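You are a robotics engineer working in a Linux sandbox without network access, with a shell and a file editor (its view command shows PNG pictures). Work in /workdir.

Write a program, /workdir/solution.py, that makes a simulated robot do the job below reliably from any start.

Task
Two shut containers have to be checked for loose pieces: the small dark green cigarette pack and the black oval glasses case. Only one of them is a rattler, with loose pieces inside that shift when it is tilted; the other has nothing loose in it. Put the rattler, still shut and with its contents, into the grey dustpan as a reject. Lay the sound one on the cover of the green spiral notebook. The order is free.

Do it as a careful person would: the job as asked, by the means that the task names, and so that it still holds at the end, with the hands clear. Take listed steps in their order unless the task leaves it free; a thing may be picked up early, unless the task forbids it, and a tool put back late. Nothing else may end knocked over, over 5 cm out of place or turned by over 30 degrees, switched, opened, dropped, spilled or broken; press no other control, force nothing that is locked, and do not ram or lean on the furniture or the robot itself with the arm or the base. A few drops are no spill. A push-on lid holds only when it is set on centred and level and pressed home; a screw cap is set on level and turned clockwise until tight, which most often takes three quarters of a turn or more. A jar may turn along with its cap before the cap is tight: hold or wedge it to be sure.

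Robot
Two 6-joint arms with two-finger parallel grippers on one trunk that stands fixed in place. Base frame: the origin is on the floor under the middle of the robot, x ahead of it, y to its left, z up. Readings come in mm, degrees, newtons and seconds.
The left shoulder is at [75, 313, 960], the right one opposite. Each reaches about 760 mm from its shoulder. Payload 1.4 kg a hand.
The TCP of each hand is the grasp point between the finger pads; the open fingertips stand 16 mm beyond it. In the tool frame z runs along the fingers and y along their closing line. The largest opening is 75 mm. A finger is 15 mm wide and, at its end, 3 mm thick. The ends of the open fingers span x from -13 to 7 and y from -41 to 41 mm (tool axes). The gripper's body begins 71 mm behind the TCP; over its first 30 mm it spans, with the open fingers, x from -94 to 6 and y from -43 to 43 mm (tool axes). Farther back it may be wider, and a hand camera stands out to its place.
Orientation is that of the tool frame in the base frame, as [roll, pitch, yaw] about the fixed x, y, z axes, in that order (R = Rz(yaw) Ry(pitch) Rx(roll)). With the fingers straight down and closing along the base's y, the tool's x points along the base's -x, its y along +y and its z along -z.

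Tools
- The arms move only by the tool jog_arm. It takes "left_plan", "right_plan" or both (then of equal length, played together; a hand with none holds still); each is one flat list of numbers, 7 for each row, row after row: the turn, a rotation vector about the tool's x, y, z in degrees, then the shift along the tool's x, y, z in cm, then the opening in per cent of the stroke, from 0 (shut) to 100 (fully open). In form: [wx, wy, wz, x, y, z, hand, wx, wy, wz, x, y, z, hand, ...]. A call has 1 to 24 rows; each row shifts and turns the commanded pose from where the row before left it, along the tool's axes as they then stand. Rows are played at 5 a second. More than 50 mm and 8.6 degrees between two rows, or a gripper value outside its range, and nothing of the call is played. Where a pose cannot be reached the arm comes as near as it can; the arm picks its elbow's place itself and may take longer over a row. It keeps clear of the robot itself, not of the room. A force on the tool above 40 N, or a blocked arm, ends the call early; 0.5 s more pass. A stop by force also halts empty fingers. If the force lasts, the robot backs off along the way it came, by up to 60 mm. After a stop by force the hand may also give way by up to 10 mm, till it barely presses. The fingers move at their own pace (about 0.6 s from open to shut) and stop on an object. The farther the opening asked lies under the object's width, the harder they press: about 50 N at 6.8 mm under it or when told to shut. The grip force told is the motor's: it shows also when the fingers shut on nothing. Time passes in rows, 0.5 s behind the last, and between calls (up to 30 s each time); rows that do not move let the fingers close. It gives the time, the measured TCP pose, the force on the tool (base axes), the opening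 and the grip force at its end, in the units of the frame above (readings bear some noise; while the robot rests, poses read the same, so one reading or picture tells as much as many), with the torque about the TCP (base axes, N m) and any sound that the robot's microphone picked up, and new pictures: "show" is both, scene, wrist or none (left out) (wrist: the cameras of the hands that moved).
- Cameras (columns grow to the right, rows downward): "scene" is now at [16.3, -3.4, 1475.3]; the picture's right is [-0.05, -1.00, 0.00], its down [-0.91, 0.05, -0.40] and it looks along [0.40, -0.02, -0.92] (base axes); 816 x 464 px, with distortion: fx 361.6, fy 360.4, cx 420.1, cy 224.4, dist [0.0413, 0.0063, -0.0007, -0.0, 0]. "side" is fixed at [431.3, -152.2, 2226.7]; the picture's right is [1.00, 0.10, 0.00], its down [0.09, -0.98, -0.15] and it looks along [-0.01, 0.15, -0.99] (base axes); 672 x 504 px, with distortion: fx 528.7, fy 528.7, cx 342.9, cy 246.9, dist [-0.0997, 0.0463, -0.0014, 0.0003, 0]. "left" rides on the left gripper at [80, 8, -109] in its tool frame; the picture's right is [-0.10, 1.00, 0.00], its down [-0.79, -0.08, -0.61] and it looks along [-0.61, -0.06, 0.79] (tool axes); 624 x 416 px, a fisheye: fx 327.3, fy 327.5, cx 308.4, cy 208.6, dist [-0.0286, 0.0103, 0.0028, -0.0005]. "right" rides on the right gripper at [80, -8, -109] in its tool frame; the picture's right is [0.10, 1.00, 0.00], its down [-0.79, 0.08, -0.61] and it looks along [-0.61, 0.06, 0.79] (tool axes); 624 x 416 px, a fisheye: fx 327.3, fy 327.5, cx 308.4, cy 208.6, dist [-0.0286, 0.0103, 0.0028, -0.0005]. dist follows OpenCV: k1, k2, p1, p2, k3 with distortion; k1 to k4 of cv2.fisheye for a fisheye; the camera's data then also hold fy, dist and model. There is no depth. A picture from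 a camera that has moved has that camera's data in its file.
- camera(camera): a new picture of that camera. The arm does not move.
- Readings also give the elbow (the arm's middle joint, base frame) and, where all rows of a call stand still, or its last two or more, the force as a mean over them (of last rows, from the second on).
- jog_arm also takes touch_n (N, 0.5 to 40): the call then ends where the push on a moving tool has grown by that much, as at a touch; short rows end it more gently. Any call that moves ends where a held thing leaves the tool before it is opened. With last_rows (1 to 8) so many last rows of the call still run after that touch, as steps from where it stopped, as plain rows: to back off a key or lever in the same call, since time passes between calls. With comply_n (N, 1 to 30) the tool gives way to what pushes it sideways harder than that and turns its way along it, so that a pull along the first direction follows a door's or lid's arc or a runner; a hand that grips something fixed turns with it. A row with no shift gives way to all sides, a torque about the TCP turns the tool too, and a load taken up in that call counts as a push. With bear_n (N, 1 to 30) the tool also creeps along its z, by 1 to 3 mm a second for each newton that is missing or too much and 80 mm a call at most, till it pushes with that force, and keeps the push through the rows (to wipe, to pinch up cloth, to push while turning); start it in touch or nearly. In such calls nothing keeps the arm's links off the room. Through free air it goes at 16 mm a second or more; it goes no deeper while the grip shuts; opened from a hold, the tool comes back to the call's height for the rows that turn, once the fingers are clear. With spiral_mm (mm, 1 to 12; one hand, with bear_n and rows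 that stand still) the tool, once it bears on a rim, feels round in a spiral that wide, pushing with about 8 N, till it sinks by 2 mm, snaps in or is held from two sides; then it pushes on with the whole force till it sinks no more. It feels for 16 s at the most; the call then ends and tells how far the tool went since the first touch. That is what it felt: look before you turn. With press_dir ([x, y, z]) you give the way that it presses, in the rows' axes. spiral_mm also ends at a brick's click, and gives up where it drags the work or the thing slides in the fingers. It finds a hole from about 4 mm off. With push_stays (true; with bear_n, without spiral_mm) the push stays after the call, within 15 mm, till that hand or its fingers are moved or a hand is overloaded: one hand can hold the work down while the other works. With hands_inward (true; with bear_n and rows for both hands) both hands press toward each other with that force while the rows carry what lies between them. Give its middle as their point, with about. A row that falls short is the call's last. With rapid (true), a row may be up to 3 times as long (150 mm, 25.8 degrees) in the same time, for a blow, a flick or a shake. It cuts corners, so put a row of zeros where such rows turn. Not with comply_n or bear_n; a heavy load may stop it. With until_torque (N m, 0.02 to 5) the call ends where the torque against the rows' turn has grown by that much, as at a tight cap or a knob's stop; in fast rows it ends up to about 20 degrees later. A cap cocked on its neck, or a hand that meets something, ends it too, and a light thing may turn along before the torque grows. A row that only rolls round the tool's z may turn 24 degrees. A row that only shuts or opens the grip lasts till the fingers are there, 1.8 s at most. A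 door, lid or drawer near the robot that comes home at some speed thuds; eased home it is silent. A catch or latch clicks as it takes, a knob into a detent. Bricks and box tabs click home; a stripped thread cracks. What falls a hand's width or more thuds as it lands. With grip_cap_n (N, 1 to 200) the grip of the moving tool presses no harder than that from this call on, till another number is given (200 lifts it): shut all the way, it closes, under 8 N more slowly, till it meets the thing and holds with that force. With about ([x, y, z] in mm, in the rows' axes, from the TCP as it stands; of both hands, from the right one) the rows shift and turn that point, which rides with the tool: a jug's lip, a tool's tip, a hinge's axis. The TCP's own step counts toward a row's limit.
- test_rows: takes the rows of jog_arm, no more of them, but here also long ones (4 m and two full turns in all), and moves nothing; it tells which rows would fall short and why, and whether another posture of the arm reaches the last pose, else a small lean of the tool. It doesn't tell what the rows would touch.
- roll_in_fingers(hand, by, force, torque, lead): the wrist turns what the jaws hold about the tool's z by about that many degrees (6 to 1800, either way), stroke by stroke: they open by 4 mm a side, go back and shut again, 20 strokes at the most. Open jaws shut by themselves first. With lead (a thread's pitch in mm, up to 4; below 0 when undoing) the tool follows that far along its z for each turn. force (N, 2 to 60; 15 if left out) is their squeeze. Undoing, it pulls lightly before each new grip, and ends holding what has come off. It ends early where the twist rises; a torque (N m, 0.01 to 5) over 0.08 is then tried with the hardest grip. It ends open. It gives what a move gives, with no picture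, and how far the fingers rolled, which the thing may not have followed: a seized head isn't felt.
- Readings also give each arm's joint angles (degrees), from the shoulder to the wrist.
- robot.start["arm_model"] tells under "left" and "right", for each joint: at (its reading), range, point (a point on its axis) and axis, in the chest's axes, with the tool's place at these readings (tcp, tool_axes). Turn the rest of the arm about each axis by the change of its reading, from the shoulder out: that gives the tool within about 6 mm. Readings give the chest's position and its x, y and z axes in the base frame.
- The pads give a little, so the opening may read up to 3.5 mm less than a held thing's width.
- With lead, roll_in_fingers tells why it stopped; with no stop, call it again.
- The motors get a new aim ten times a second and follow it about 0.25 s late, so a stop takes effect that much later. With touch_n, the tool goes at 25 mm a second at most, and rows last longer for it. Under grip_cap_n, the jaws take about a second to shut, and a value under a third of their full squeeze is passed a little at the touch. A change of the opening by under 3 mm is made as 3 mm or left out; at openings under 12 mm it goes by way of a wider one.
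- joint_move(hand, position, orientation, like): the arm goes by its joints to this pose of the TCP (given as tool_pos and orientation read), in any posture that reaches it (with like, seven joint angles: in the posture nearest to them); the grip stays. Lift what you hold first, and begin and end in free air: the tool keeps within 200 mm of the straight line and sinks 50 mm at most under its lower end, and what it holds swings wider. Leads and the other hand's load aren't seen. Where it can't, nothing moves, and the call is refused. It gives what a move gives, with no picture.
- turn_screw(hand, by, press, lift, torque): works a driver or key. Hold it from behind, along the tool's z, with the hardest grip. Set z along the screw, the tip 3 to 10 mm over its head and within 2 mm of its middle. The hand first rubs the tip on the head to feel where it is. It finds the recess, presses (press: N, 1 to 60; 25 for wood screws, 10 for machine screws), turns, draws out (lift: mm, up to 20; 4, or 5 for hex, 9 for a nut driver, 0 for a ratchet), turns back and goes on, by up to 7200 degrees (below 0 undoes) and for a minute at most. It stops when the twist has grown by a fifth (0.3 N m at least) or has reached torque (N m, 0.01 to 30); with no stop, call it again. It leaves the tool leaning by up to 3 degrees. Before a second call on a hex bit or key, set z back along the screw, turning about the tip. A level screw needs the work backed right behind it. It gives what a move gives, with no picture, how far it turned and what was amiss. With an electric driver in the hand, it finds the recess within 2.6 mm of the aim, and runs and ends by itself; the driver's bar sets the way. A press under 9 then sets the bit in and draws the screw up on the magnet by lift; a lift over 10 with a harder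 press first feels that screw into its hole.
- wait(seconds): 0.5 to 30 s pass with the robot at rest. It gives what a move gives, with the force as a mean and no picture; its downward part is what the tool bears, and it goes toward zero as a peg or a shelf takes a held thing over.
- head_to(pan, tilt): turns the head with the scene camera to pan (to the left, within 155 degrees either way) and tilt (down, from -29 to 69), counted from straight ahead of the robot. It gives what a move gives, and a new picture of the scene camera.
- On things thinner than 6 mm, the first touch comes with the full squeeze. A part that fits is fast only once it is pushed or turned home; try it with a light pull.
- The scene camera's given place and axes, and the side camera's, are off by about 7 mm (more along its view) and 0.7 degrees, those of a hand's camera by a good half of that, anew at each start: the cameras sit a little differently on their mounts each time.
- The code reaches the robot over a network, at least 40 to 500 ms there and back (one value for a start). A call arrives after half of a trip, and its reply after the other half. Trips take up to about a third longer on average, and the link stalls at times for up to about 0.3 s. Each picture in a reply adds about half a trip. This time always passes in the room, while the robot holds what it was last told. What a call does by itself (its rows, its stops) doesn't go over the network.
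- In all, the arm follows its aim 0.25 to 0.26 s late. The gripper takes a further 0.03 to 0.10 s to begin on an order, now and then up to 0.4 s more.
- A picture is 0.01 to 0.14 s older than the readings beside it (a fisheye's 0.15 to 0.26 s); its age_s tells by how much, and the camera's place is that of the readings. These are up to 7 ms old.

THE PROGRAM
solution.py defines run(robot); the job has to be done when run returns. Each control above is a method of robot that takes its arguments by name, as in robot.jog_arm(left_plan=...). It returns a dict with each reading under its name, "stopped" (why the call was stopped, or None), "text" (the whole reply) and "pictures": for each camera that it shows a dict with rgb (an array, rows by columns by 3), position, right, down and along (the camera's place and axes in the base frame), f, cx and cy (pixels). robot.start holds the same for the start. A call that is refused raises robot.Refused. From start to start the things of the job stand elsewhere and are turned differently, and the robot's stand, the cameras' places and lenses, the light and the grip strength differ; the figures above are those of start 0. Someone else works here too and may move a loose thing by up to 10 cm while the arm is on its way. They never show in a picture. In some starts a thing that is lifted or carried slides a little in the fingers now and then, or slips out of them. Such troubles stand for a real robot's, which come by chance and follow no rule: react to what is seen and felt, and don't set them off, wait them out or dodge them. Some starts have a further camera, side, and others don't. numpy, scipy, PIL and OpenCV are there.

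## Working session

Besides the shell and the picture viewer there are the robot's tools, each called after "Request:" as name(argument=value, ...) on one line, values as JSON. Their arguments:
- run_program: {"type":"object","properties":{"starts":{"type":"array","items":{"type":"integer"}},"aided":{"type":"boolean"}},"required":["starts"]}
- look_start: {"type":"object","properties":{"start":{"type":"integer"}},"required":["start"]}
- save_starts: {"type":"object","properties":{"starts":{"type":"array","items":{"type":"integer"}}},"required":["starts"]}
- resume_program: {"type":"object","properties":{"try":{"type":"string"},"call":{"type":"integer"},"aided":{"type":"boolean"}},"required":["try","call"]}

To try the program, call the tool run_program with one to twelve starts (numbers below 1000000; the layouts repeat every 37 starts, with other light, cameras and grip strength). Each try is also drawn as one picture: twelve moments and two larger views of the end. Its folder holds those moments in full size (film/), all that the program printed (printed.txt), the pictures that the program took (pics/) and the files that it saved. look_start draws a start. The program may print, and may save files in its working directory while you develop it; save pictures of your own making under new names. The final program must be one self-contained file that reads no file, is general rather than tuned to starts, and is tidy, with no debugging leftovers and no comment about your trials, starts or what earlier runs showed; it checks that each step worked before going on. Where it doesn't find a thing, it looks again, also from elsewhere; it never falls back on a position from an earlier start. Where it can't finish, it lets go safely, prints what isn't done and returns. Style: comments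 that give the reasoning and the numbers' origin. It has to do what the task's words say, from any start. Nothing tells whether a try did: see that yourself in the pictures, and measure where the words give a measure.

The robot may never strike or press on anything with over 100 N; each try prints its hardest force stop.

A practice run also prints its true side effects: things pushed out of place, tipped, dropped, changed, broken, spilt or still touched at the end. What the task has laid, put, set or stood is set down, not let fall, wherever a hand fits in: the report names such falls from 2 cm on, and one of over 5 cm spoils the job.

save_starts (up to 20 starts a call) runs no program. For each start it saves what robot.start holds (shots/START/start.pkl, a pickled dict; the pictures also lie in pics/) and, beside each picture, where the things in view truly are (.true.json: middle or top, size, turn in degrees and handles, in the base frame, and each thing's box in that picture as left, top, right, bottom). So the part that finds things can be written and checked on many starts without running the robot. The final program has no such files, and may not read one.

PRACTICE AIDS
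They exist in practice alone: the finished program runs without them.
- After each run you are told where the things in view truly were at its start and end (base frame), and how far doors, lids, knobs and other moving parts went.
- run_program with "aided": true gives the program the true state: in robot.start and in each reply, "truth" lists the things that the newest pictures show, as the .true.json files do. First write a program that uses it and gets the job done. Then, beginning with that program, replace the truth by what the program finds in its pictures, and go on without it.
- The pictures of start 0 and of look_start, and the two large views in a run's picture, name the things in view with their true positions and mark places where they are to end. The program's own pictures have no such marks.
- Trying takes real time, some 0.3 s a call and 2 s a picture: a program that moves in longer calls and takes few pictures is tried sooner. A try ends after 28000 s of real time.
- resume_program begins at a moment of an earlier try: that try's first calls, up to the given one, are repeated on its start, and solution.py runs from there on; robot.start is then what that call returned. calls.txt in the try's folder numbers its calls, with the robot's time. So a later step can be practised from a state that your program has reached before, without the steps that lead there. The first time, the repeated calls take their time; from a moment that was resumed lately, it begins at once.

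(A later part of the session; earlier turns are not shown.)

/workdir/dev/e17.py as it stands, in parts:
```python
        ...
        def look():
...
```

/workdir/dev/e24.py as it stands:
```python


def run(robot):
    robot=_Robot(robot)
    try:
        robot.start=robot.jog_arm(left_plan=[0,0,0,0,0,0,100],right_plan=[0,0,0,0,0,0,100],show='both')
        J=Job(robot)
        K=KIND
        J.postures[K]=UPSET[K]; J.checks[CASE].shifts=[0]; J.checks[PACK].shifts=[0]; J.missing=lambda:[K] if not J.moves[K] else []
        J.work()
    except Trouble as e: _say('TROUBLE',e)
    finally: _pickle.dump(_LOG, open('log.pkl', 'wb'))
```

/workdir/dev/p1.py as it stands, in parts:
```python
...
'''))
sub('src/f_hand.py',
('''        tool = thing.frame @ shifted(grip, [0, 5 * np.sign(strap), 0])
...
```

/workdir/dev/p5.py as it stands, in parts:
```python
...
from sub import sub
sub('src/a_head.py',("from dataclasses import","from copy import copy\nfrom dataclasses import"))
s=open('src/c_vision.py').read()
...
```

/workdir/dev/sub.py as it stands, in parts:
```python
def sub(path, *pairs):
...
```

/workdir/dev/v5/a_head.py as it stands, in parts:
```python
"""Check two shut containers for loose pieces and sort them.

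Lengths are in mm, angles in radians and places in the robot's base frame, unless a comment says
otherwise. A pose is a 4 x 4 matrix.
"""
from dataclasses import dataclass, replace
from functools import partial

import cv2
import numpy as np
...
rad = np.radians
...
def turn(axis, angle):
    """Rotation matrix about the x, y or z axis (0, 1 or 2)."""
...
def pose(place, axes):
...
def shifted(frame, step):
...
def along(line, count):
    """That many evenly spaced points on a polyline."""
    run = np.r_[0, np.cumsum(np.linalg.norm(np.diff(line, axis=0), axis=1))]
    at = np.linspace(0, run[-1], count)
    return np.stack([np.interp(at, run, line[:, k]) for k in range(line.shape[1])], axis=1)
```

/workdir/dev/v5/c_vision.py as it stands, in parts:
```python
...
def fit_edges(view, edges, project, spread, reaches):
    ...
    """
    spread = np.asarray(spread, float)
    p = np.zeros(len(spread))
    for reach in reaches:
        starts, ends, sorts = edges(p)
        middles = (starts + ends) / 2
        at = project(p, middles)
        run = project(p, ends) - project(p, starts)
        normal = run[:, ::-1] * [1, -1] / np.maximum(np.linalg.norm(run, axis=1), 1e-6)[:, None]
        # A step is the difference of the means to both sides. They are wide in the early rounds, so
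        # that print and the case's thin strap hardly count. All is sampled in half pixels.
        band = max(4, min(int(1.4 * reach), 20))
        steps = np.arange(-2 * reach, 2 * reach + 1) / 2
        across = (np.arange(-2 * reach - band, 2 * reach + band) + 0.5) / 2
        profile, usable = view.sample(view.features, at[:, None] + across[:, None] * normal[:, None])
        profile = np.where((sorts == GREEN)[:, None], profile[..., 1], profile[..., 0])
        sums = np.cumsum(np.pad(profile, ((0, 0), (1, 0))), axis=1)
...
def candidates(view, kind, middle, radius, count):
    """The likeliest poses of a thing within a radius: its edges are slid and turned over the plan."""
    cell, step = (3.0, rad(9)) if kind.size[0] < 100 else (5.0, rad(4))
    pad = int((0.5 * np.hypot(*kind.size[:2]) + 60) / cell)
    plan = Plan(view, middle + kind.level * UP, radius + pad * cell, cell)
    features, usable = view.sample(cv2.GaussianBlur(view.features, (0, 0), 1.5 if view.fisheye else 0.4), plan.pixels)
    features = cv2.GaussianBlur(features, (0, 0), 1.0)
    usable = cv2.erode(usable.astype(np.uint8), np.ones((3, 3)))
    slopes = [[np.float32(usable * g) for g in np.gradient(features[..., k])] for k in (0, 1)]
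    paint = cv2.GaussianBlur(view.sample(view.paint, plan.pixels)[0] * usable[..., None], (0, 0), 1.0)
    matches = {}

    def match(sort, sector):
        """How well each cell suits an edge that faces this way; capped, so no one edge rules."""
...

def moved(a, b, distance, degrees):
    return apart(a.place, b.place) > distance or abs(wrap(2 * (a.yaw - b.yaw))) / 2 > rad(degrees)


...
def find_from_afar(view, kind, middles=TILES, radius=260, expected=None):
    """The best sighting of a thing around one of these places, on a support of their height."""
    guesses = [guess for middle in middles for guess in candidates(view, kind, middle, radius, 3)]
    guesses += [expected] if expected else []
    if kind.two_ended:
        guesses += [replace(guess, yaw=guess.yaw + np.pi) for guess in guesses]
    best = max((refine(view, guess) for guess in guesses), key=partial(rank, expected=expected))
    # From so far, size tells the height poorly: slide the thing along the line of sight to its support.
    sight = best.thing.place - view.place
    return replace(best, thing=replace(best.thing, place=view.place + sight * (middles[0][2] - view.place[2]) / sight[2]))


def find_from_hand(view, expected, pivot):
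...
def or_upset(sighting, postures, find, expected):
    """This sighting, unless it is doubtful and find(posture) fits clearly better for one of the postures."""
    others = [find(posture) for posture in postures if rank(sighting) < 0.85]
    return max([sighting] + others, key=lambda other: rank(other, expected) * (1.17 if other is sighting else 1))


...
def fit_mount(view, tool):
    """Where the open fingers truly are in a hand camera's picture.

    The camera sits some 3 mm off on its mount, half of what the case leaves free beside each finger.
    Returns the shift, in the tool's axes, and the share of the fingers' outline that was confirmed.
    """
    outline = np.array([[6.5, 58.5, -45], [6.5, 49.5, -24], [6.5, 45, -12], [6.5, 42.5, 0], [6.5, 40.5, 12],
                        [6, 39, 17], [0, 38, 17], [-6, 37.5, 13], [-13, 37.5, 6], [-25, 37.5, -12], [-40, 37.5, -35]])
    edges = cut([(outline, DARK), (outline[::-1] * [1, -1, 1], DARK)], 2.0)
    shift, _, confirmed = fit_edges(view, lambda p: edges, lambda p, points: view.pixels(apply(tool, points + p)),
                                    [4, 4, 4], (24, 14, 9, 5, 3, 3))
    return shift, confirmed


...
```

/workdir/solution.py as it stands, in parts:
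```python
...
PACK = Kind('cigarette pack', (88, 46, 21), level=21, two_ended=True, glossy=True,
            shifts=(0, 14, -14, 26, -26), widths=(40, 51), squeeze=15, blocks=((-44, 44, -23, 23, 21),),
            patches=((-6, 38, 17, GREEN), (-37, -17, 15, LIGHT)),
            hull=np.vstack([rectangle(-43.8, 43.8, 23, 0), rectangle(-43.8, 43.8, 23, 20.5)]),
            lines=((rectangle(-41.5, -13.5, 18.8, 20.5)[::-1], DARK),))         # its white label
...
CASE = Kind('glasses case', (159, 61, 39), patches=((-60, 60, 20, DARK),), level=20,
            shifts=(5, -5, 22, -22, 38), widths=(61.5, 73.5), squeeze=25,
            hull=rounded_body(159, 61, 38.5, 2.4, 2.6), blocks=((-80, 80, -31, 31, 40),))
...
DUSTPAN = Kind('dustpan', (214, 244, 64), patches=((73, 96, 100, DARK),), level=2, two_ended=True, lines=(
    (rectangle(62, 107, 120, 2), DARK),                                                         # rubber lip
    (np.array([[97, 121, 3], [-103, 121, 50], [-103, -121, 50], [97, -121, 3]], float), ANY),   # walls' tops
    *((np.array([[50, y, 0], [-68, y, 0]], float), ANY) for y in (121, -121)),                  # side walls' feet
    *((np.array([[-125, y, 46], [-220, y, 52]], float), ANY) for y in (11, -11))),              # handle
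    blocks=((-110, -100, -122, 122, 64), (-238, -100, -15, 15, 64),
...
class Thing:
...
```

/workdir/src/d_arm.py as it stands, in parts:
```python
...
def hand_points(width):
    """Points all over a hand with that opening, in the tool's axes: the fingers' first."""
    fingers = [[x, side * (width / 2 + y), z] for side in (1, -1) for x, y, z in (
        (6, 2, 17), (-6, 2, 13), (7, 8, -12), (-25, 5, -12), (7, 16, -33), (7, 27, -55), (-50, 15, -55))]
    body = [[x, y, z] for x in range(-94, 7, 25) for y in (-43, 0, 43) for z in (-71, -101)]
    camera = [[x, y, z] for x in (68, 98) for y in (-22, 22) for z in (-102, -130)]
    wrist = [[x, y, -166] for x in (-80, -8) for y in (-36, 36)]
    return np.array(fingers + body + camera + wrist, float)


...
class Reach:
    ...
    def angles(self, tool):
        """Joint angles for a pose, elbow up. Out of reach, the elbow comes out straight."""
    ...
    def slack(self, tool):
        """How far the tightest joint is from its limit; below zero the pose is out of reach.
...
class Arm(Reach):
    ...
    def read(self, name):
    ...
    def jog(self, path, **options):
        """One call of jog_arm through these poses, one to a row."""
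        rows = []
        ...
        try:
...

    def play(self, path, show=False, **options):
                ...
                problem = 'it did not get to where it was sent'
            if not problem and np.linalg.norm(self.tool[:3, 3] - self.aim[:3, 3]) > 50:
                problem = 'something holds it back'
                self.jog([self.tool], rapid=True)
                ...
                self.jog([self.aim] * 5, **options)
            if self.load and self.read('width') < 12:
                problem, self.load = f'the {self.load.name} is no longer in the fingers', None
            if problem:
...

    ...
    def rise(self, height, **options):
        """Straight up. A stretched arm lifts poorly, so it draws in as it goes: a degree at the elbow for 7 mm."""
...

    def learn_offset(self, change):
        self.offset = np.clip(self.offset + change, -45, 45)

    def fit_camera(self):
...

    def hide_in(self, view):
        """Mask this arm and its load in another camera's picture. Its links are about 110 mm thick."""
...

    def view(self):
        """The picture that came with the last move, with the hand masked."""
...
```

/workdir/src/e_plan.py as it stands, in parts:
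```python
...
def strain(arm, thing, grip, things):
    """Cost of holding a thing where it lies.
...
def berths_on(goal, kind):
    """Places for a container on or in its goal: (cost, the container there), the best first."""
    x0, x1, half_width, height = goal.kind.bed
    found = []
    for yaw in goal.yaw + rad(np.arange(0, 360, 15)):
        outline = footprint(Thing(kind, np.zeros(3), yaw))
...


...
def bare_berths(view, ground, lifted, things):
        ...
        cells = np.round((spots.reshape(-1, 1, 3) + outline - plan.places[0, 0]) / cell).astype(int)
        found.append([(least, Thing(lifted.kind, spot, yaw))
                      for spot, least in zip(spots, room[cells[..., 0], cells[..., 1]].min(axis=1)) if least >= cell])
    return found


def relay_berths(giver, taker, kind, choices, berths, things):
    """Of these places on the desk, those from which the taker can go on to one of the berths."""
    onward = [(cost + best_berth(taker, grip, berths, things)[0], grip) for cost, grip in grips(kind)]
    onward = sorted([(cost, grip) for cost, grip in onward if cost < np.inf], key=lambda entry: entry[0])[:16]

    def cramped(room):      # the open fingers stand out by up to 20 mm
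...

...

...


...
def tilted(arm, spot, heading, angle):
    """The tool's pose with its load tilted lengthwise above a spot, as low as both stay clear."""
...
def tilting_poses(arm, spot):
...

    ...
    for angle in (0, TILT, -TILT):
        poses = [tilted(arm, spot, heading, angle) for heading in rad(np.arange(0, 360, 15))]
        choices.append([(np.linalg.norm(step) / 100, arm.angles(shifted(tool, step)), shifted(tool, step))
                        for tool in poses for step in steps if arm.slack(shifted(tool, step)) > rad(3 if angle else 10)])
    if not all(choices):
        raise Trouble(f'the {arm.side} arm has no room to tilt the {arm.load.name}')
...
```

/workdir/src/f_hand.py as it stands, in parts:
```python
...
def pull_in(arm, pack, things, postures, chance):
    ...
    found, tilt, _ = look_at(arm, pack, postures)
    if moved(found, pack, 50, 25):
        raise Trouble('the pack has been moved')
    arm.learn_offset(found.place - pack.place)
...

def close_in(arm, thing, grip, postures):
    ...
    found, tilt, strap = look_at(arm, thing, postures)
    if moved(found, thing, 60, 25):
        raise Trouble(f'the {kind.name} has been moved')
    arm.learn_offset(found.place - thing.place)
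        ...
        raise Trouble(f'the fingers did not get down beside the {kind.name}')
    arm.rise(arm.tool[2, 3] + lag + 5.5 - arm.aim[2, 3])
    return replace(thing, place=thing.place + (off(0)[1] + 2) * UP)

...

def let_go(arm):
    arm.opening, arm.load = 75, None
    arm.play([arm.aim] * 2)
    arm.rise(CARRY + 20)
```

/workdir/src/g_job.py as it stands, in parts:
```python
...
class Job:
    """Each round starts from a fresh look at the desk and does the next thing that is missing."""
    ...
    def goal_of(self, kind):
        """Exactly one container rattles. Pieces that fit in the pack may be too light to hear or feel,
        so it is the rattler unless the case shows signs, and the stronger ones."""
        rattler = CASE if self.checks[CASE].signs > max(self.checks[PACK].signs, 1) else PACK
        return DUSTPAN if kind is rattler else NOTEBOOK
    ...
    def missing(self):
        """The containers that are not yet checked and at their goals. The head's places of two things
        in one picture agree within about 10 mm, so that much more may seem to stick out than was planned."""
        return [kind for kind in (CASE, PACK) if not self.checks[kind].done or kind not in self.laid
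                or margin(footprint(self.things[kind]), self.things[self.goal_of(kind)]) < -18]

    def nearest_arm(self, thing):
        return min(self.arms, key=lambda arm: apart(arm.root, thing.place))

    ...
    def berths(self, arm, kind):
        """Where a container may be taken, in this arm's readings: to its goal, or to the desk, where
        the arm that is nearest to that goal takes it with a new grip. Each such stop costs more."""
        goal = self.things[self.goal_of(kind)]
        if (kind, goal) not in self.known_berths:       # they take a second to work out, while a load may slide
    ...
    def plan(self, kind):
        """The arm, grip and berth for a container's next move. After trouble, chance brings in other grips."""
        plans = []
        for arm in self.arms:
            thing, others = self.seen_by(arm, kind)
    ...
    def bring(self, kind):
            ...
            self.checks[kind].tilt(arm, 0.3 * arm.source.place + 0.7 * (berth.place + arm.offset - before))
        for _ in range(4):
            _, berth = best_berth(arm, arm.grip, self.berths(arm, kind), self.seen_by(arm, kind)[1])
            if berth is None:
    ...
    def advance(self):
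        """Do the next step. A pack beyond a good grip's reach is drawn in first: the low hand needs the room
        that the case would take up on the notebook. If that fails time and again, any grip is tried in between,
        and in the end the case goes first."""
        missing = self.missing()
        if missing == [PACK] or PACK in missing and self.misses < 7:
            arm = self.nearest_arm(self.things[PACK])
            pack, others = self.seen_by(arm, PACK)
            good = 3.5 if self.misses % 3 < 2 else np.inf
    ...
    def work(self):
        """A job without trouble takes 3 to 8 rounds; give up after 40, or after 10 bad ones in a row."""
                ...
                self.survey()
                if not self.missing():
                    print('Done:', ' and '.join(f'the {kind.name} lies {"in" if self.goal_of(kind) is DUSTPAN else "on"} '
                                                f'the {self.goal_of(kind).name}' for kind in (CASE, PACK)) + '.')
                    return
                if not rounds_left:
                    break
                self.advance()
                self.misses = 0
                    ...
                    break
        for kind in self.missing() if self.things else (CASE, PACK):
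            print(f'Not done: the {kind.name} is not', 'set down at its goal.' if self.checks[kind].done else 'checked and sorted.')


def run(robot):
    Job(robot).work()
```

```bash
cd /workdir && grep -v "see notebook\|see dustpan\|see pack" runs/052_start5/trace.txt | cut -c1-120 | head -50
```

```text
== survey
2 l t46.8 n2 at[146 567 1004] err[-0 -1 -0] e88 F[2 3 2] w75.0 g0   
3 r t47.7 n2 at[146 -568 1000] err[-0 -0 -3] e88 F[-0 0 -2] w75.0 g0   
   see case [486 124 743] 112  q0.65 s1.00 [0.0 0.0] TRUE [458 120 787] 111.0 t83
   see case [475 121 743] 111 UPSET61 q1.00 s1.00 [0.0 0.0] TRUE [458 120 787] 111.0 t83
   plan left lean 20 shift 5 case [536 72 756] 179
== pick_up case [467 119 756] 111
5 l t56.0 n13 at[431 204 876] err[-2 -4 4] e101 F[-0 0 1] w75.0 g0 T[458 120 787] t83  
   see case [462 121 750] 114  q0.49 s1.00 [0.3 0.5] TRUE [458 120 787] 111.0 t83
   see case [454 117 734] 115 UPSET61 q0.93 s1.00 [2.8 1.2] TRUE [458 120 787] 111.0 t83
6 l t58.1 n5 at[439 139 849] err[-7 -3 3] e100 F[-3 2 0] w75.0 g0 T[458 120 787] t83  
   see case [456 120 746] 114 UPSET61 q0.99 s0.93 [0.5 -0.2] TRUE [458 120 787] 111.0 t83
7 l t59.5 n3 at[455 128 834] err[-4 -4 3] e93 F[-6 2 -1] w75.0 g0 T[458 120 787] t83  
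   see case [456 121 749] 114 UPSET61 q0.98 s0.88 [0.6 -0.6] TRUE [458 120 787] 111.0 t83
8 l t60.5 n1 at[452 130 834] err[-4 -4 1] e93 F[-4 1 -2] w75.0 g0 T[458 120 787] t83  
9 l t62.2 n5 at[458 121 805] err[-2 -3 3] e94 F[-1 -0 -0] w75.0 g0 T[458 120 787] t83  
10 l t63.0 n1 at[454 122 805] err[-6 -3 -5] e94 F[2 0 -0] w75.0 g0 T[458 120 787] t83  
11 l t64.4 n4 at[480 132 820] err[-7 -5 3] e86 F[-6 2 0] w75.0 g0 T[461 121 788] t77  
12 l t65.9 n5 at[510 145 835] err[-5 -4 3] e75 F[-8 1 -1] w75.0 g0 T[512 141 776] t15  
13 l t67.5 n5 at[507 146 902] err[-8 -3 -10] e63 F[-1 -0 -3] w75.0 g0 T[512 141 776] t15  
!! pick_up the glasses case had to be laid flat first
== recover
== survey
14 l t70.7 n13 at[148 567 1000] err[1 -0 -3] e89 F[1 3 1] w75.0 g0 T[512 141 776] t15  
   see case [531 142 743] 110  q1.00 s1.00 [0.0 0.0] TRUE [512 141 776] 110.0 t15
   plan left lean 20 shift 5 case [522 70 734] 180
== pick_up case [509 137 734] 110
16 l t78.4 n13 at[472 223 852] err[-4 -4 1] e91 F[-3 -0 1] w75.0 g0 T[512 141 776] t15  
   see case [510 142 744] 113  q0.86 s1.00 [1.0 0.2] TRUE [512 141 776] 110.0 t15
   strap -0.39
17 l t80.0 n4 at[489 206 821] err[-5 -2 4] e90 F[-4 1 1] w75.0 g0 T[512 141 776] t15  
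   see case [510 141 749] 112  q0.79 s1.00 [0.9 -0.5] TRUE [512 141 776] 110.0 t15
   strap -0.48
18 l t81.4 n3 at[494 192 792] err[-6 -3 2] e88 F[-4 2 1] w75.0 g0 T[512 141 776] t15  
   see case [511 142 750] 112  q0.80 s1.00 [1.1 -0.2] TRUE [512 141 776] 110.0 t15
   strap -0.57
19 l t82.5 n1 at[497 193 794] err[-4 -5 2] e87 F[-5 0 -1] w75.0 g0 T[512 141 776] t15  
20 l t84.0 n5 at[503 187 767] err[-1 -3 7] e88 F[1 -0 2] w75.0 g0 T[510 138 776] t1  
21 l t84.8 n1 at[497 187 766] err[-6 -3 -5] e88 F[1 1 -2] w75.0 g0 T[510 138 776] t1  
22 l t86.5 n6 at[514 148 776] err[-5 -3 3] e79 F[-8 2 0] w75.0 g0 T[512 136 776] t0  
23 l t87.3 n1 at[514 148 773] err[-5 -3 9] e79 F[-2 1 2] w75.0 g0 T[512 136 776] t1  
24 l t88.7 n3 at[515 148 772] err[-4 -3 9] e79 F[-5 3 3] w69.7 g21 T[514 136 776] t1  
25 l t90.6 n4 at[509 150 845] err[-10 -1 -13] e72 F[2 1 -3] w69.7 g22 T[508 137 846] t3  
26 l t92.9 n9 at[510 80 845] err[-10 -1 -1] e68 F[-5 3 -1] w69.5 g22 T[514 69 848] t2  
   held [3.5 -5.8 24.3] 6 TRUE dz 17 t2
   goals moved False
28 l t94.4 n3 at[523 76 795] err[-7 -5 4] e71 F[-3 1 1] w69.5 g21 T[526 64 798] t3  
   goals moved False
== lower case [523 75 744] 180
30 l t95.3 n1 at[520 80 785] err[-7 -6 3] e72 F[-0 -0 1] w69.5 g21 T[524 68 788] t3  
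```

```bash
cd /workdir; mkdir -p dev/v6 && cp src/* dev/v6/ && awk 'length>120 {print FILENAME":"FNR": "length": "$0}' src/*.py | cut -c1-200; python -m pyflakes --version; python -m pycodestyle --version
```

```text
src/c_vision.py:266: 122:     return replace(best, thing=replace(best.thing, place=view.place + sight * (middles[0][2] - view.place[2]) / sight[2]))
src/d_arm.py:134: 122:         return pose(self.read('tool_pos'), Rotation.from_euler('xyz', self.read('orientation'), degrees=True).as_matrix())
src/d_arm.py:141: 121:             rows += [*Rotation.from_matrix(step[:3, :3]).as_rotvec(degrees=True), *step[:3, 3] / 10, self.opening / 0.75]
src/e_plan.py:116: 124:         inside = np.abs((plan.places - thing.place) @ turn(2, thing.yaw))[..., :2] < np.array(thing.kind.size[:2]) / 2 + rim
src/e_plan.py:126: 131:     spots = np.array([place for place, radius in zip(plan.places[20:-20:3, 20:-20:3].reshape(-1, 3), room[20:-20:3, 20:-20:3].flat)
src/e_plan.py:152: 123:                 cost = cramped(room) + min([np.inf] + [cost + strain(taker, berth, grip, things) for cost, grip in onward])
src/e_plan.py:248: 121:                         for tool in poses for step in steps if arm.slack(shifted(tool, step)) > rad(3 if angle else 10)])
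src/e_plan.py:254: 121:     total = costs[0] + sum(way.min(axis=1) for way in ways) + np.linalg.norm(angles[0] - arm.angles(arm.aim), axis=1) / 4
src/g_job.py:135: 121:                     plans.append((cost + onward + self.chance.uniform(0, 2 * max(self.misses - 1, 0)), arm, grip, berth))
src/g_job.py:216: 122:                     print('Done:', ' and '.join(f'the {kind.name} lies {"in" if self.goal_of(kind) is DUSTPAN else "on"} '
src/g_job.py:230: 132:             print(f'Not done: the {kind.name} is not', 'set down at its goal.' if self.checks[kind].done else 'checked and sorted.')
python3.13: No module named pyflakes
python3.13: No module named pycodestyle
```

```bash
cd /workdir && python - <<'P'
import sys; sys.path.insert(0,'dev')
from sub import sub
sub('src/a_head.py',
('''"""Check two shut containers for loose pieces and sort them.

Lengths''','''"""Check two shut containers for loose pieces and sort them.

The head's camera finds the cigarette pack, the glasses case, the notebook and the dustpan by their
edges and colours. The arms sag and read some degrees wrong, so each grip is steered by the hand's own
camera and each height is felt. A container is tilted both ways and then set down at its goal; where
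one arm can't reach both, it goes by way of the bare desk to the other arm. Whatever goes wrong, the
hands are cleared and the job goes on from a fresh look.

Lengths'''))
sub('src/c_vision.py',
('''    sight = best.thing.place - view.place
    return replace(best, thing=replace(best.thing, place=view.place + sight * (middles[0][2] - view.place[2]) / sight[2]))
''','''    sight = best.thing.place - view.place
    place = view.place + sight * (middles[0][2] - view.place[2]) / sight[2]
    return replace(best, thing=replace(best.thing, place=place))
'''),
('''def moved(a, b, distance, degrees):
''','''def moved(a, b, distance, degrees):
    """Whether two poses of a thing differ by more than this; which end is in front doesn't count."""
'''),
('''    """The likeliest poses of a thing within a radius: its edges are slid and turned over the plan."""
''','''    """The likeliest poses of a thing within a radius: its edges are slid and turned over the plan.

    A step of the turn moves a thing's ends by about two cells, the width of a blurred edge.
    """
'''),
('''    """This sighting, unless it is doubtful and find(posture) fits clearly better for one of the postures."""
''','''    """This sighting, unless it is doubtful and find(posture) fits better by a sixth for one of the postures."""
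'''),
('''    Returns the shift, in the tool's axes, and the share of the fingers' outline that was confirmed.
    """
''','''    Returns the shift, in the tool's axes, and the share of the fingers' outline that was confirmed.
    """
    # One finger as its camera sees it, in the tool's axes: along its back to the tip, then along its pad.
'''))
sub('src/d_arm.py',
('''        return pose(self.read('tool_pos'), Rotation.from_euler('xyz', self.read('orientation'), degrees=True).as_matrix())
''','''        """The tool's pose as it was last read."""
        axes = Rotation.from_euler('xyz', self.read('orientation'), degrees=True).as_matrix()
        return pose(self.read('tool_pos'), axes)
'''),
('''        """One call of jog_arm through these poses, one to a row."""''',
 '''        """One call of jog_arm through these poses, one to a row: degrees, cm and per cent of the stroke."""'''),
('''            rows += [*Rotation.from_matrix(step[:3, :3]).as_rotvec(degrees=True), *step[:3, 3] / 10, self.opening / 0.75]
''','''            spin = Rotation.from_matrix(step[:3, :3]).as_rotvec(degrees=True)
            rows += [*spin, *step[:3, 3] / 10, self.opening / 0.75]
'''),
('''            if not problem and np.linalg.norm(self.tool[:3, 3] - self.aim[:3, 3]) > 50:
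''','''            # The soft arm may be held back without a stop by force; 50 mm is over three times its lag.
            if not problem and np.linalg.norm(self.tool[:3, 3] - self.aim[:3, 3]) > 50:
'''),
('''            if self.load and self.read('width') < 12:
''','''            if self.load and self.read('width') < 12:       # nothing that is carried is thinner than 21 mm
'''),
('''    def learn_offset(self, change):
''','''    def learn_offset(self, change):
        """Head and hand each err by about 20 mm; a larger difference means that the thing was moved."""
'''),
('''    """Points all over a hand with that opening, in the tool's axes: the fingers' first."""''',
 '''    """Points all over a hand with that opening, in the tool's axes, from the gripper's given dimensions."""'''),
('''    def hide_in(self, view):''','''    def hide_in(self, view):'''))
sub('src/e_plan.py',
('''        inside = np.abs((plan.places - thing.place) @ turn(2, thing.yaw))[..., :2] < np.array(thing.kind.size[:2]) / 2 + rim
        return inside.all(axis=2)
''','''        local = (plan.places - thing.place) @ turn(2, thing.yaw)
        return (np.abs(local[..., :2]) < np.array(thing.kind.size[:2]) / 2 + rim).all(axis=2)
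'''),
('''    spots = np.array([place for place, radius in zip(plan.places[20:-20:3, 20:-20:3].reshape(-1, 3), room[20:-20:3, 20:-20:3].flat)
''','''    inner = np.s_[20:-20:3, 20:-20:3]       # every 15 mm, and more than half a case inside the plan's border
    spots = np.array([place for place, radius in zip(plan.places[inner].reshape(-1, 3), room[inner].flat)
'''),
('''        found.append([(least, Thing(lifted.kind, spot, yaw))
                      for spot, least in zip(spots, room[cells[..., 0], cells[..., 1]].min(axis=1)) if least >= cell])
''','''        rooms = room[cells[..., 0], cells[..., 1]].min(axis=1)
        found.append([(least, Thing(lifted.kind, spot, yaw)) for spot, least in zip(spots, rooms) if least >= cell])
'''),
('''                cost = cramped(room) + min([np.inf] + [cost + strain(taker, berth, grip, things) for cost, grip in onward])
''','''                cost = cramped(room) + min((cost + strain(taker, berth, grip, things) for cost, grip in onward),
                                           default=np.inf)
'''),
('''    """Of these places on the desk, those from which the taker can go on to one of the berths."""''',
 '''    """Of these places on the desk, those from which the taker can go on to one of the berths.

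    To save time, only the 16 best grips and 9 of the best places for each turn are tried.
    """'''),
('''        poses = [tilted(arm, spot, heading, angle) for heading in rad(np.arange(0, 360, 15))]
        choices.append([(np.linalg.norm(step) / 100, arm.angles(shifted(tool, step)), shifted(tool, step))
                        for tool in poses for step in steps if arm.slack(shifted(tool, step)) > rad(3 if angle else 10)])
''','''        above = [tilted(arm, spot, heading, angle) for heading in rad(np.arange(0, 360, 15))]
        poses = [(np.linalg.norm(step) / 100, shifted(tool, step)) for tool in above for step in steps]
        spare = rad(3 if angle else 10)         # the level pose is neared from the side
        choices.append([(cost, arm.angles(tool), tool) for cost, tool in poses if arm.slack(tool) > spare])
'''),
('''    total = costs[0] + sum(way.min(axis=1) for way in ways) + np.linalg.norm(angles[0] - arm.angles(arm.aim), axis=1) / 4
    level = np.argmin(total)
''','''    from_here = np.linalg.norm(angles[0] - arm.angles(arm.aim), axis=1)
    level = np.argmin(costs[0] + sum(way.min(axis=1) for way in ways) + from_here / 4)
'''),
('''    """Places for a container on or in its goal: (cost, the container there), the best first."""''',
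 '''    """Places for a container on or in its goal: (cost, the container there), the best first.

    It may end some 20 mm from where it was aimed, so costs rise steeply with less than 50 mm to spare.
    """'''))
sub('src/f_hand.py',
('''    if moved(found, pack, 50, 25):
''','''    if moved(found, pack, 50, 25):      # more than the errors of head and hand
'''),
('''    if moved(found, thing, 60, 25):
''','''    if moved(found, thing, 60, 25):     # more than the errors of head and hand
'''),
('''    arm.rise(arm.tool[2, 3] + lag + 5.5 - arm.aim[2, 3])
''','''    arm.rise(arm.tool[2, 3] + lag + 5.5 - arm.aim[2, 3])        # friction takes up 3.5 mm; the tips rise by 2
'''),
('''def let_go(arm):
''','''def let_go(arm):
    """Open fully, wait for the fingers and leave straight up."""
'''))
sub('src/g_job.py',
('''        """Exactly one container rattles. Pieces that fit in the pack may be too light to hear or feel,
        so it is the rattler unless the case shows signs, and the stronger ones."""
''','''        """Where a container belongs.

        Exactly one of them rattles. Pieces that fit in the pack may be too light to hear or feel, so it
        is the rattler by elimination, unless the case shows signs, and the stronger ones.
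        """
'''),
('''        """The containers that are not yet checked and at their goals. The head's places of two things
        in one picture agree within about 10 mm, so that much more may seem to stick out than was planned."""
''','''        """The containers that are not yet checked and set down at their goals.

        The head's places of two things in one picture agree within about 10 mm, so that much more may
        seem to stick out than was planned.
        """
'''),
('''        """Where a container may be taken, in this arm's readings: to its goal, or to the desk, where
        the arm that is nearest to that goal takes it with a new grip. Each such stop costs more."""
''','''        """Where a container may be taken, in this arm's readings.

        That is its goal, or the desk, where the arm that is nearest to the goal takes it with a new
        grip. Each such stop costs more than the one before.
        """
'''),
('''        plans = []
''','''        plans, whim = [], 2 * max(self.misses - 1, 0)
'''),
("self.chance.uniform(0, 2 * max(self.misses - 1, 0))","self.chance.uniform(0, whim)"),
('''        """Do the next step. A pack beyond a good grip's reach is drawn in first: the low hand needs the room
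        that the case would take up on the notebook. If that fails time and again, any grip is tried in between,
        and in the end the case goes first."""
''','''        """Do the next step.

        A pack beyond a good grip's reach is drawn in first: the low hand needs the room that the case
        would take up on the notebook. If that fails time and again, any grip is tried in between, and
        in the end the case goes first.
        """
'''),
('''    def nearest_arm(self, thing):
''','''    def nearest_arm(self, thing):
'''),
('''        for _ in range(4):
            _, berth = best_berth''','''        # Someone may move a goal while the arm is on its way, so the head looks from above and again at the last.
        for _ in range(4):
            _, berth = best_berth'''),
('''                if not self.missing():
                    print('Done:', ' and '.join(f'the {kind.name} lies {"in" if self.goal_of(kind) is DUSTPAN else "on"} '
                                                f'the {self.goal_of(kind).name}' for kind in (CASE, PACK)) + '.')
                    return
                if not rounds_left:
                    break
''','''                if not self.missing() or not rounds_left:
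                    break
'''),
('''        for kind in self.missing() if self.things else (CASE, PACK):
            print(f'Not done: the {kind.name} is not', 'set down at its goal.' if self.checks[kind].done else 'checked and sorted.')


def run(robot):
    Job(robot).work()''','''
    def report(self):
        """Print what the last look has shown to be done, and what is not."""
        if all(check.done and check.signs <= 1 for check in self.checks.values()):
            print(f'No rattle was heard or felt in either; the {PACK.name} is the reject by elimination.')
        for kind, check in self.checks.items():
            goal = 'in the dustpan' if self.goal_of(kind) is DUSTPAN else 'on the notebook'
            if not check.done:
                print(f'Not done: the {kind.name} has not been checked and sorted.')
            elif kind in self.missing():
                print(f'Not done: the {kind.name} has not been set down {goal}.')
            else:
                print(f'Done: the {kind.name} lies {goal}.')


def run(robot):
    job = Job(robot)
    job.work()
    job.report()'''))
P
sh dev/build.sh && awk 'length>120 {print FILENAME":"FNR": "length}' solution.py; python - <<'P'
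import ast,re
s=open('/workdir/solution.py').read(); t=ast.parse(s)
names=[n.name for n in ast.walk(t) if isinstance(n,(ast.FunctionDef,ast.ClassDef))]+[x.id for n in t.body if isinstance(n,ast.Assign) for y in n.targets for x in ast.walk(y) if isinstance(x,ast.Name)]
print('unused:',[n for n in names if len(re.findall(r'\b'+n+r'\b',s))<2])
print('no docstring:',[n.name for n in ast.walk(t) if isinstance(n,(ast.FunctionDef,ast.ClassDef)) and not ast.get_docstring(n)])
P
grep -n -i "trial\|run \|layout\|seed\|debug\|truth\| starts\b" solution.py | cut -c1-140
```

```text
unused: []
no docstring: ['pose', 'apply', 'shifted', 'wrap', 'bearing', 'Thing', 'Sighting', 'raised', 'run', 'power', 'frame', '__init__', 'pixels', 'decode', 'frame', '__init__', '__init__', '__init__', 'read', 'covered', 'cramped', 'far', '__init__', '__init__', 'nearest_arm', 'between', 'creep', 'left_to_go']
74:    run = np.r_[0, np.cumsum(np.linalg.norm(np.diff(line, axis=0), axis=1))]
244:    """Cut polylines into short pieces: their starts, their ends and their sort of edge."""
245:    starts, ends, sorts = [], [], []
248:        starts.append(points[:-1])
278:        starts, ends, sorts = edges(p)
281:        run = project(p, ends) - project(p, starts)
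391:        starts, ends, sorts = edges_of(kind, apply(np.linalg.inv(frame), view.place), 28)
1263:    """Each round starts from a fresh look at the desk and does the next thing that is missing."""
```

```bash
cd /workdir && sed -i 's/        # friction takes up 3.5 mm; the tips rise by 2/        # within the friction, so the tips stay down/' src/f_hand.py && sed -i 's/    run = np.r_\[0, np.cumsum(np.linalg.norm(np.diff(line, axis=0), axis=1))\]/    way = np.r_[0, np.cumsum(np.linalg.norm(np.diff(line, axis=0), axis=1))]/; s/np.linspace(0, run\[-1\], count)/np.linspace(0, way[-1], count)/; s/np.interp(at, run, line/np.interp(at, way, line/' src/a_head.py && sed -i 's/        run = project(p, ends) - project(p, starts)/        piece = project(p, ends) - project(p, starts)/; s/normal = run\[:, ::-1\] \* \[1, -1\] \/ np.maximum(np.linalg.norm(run, axis=1)/normal = piece[:, ::-1] * [1, -1] \/ np.maximum(np.linalg.norm(piece, axis=1)/' src/c_vision.py && sh dev/build.sh dev/tail.py && grep -n "\brun\b" solution.py | head -5
```

```text
1512:def run(robot):
1576:_run = run
1577:def run(robot):
```

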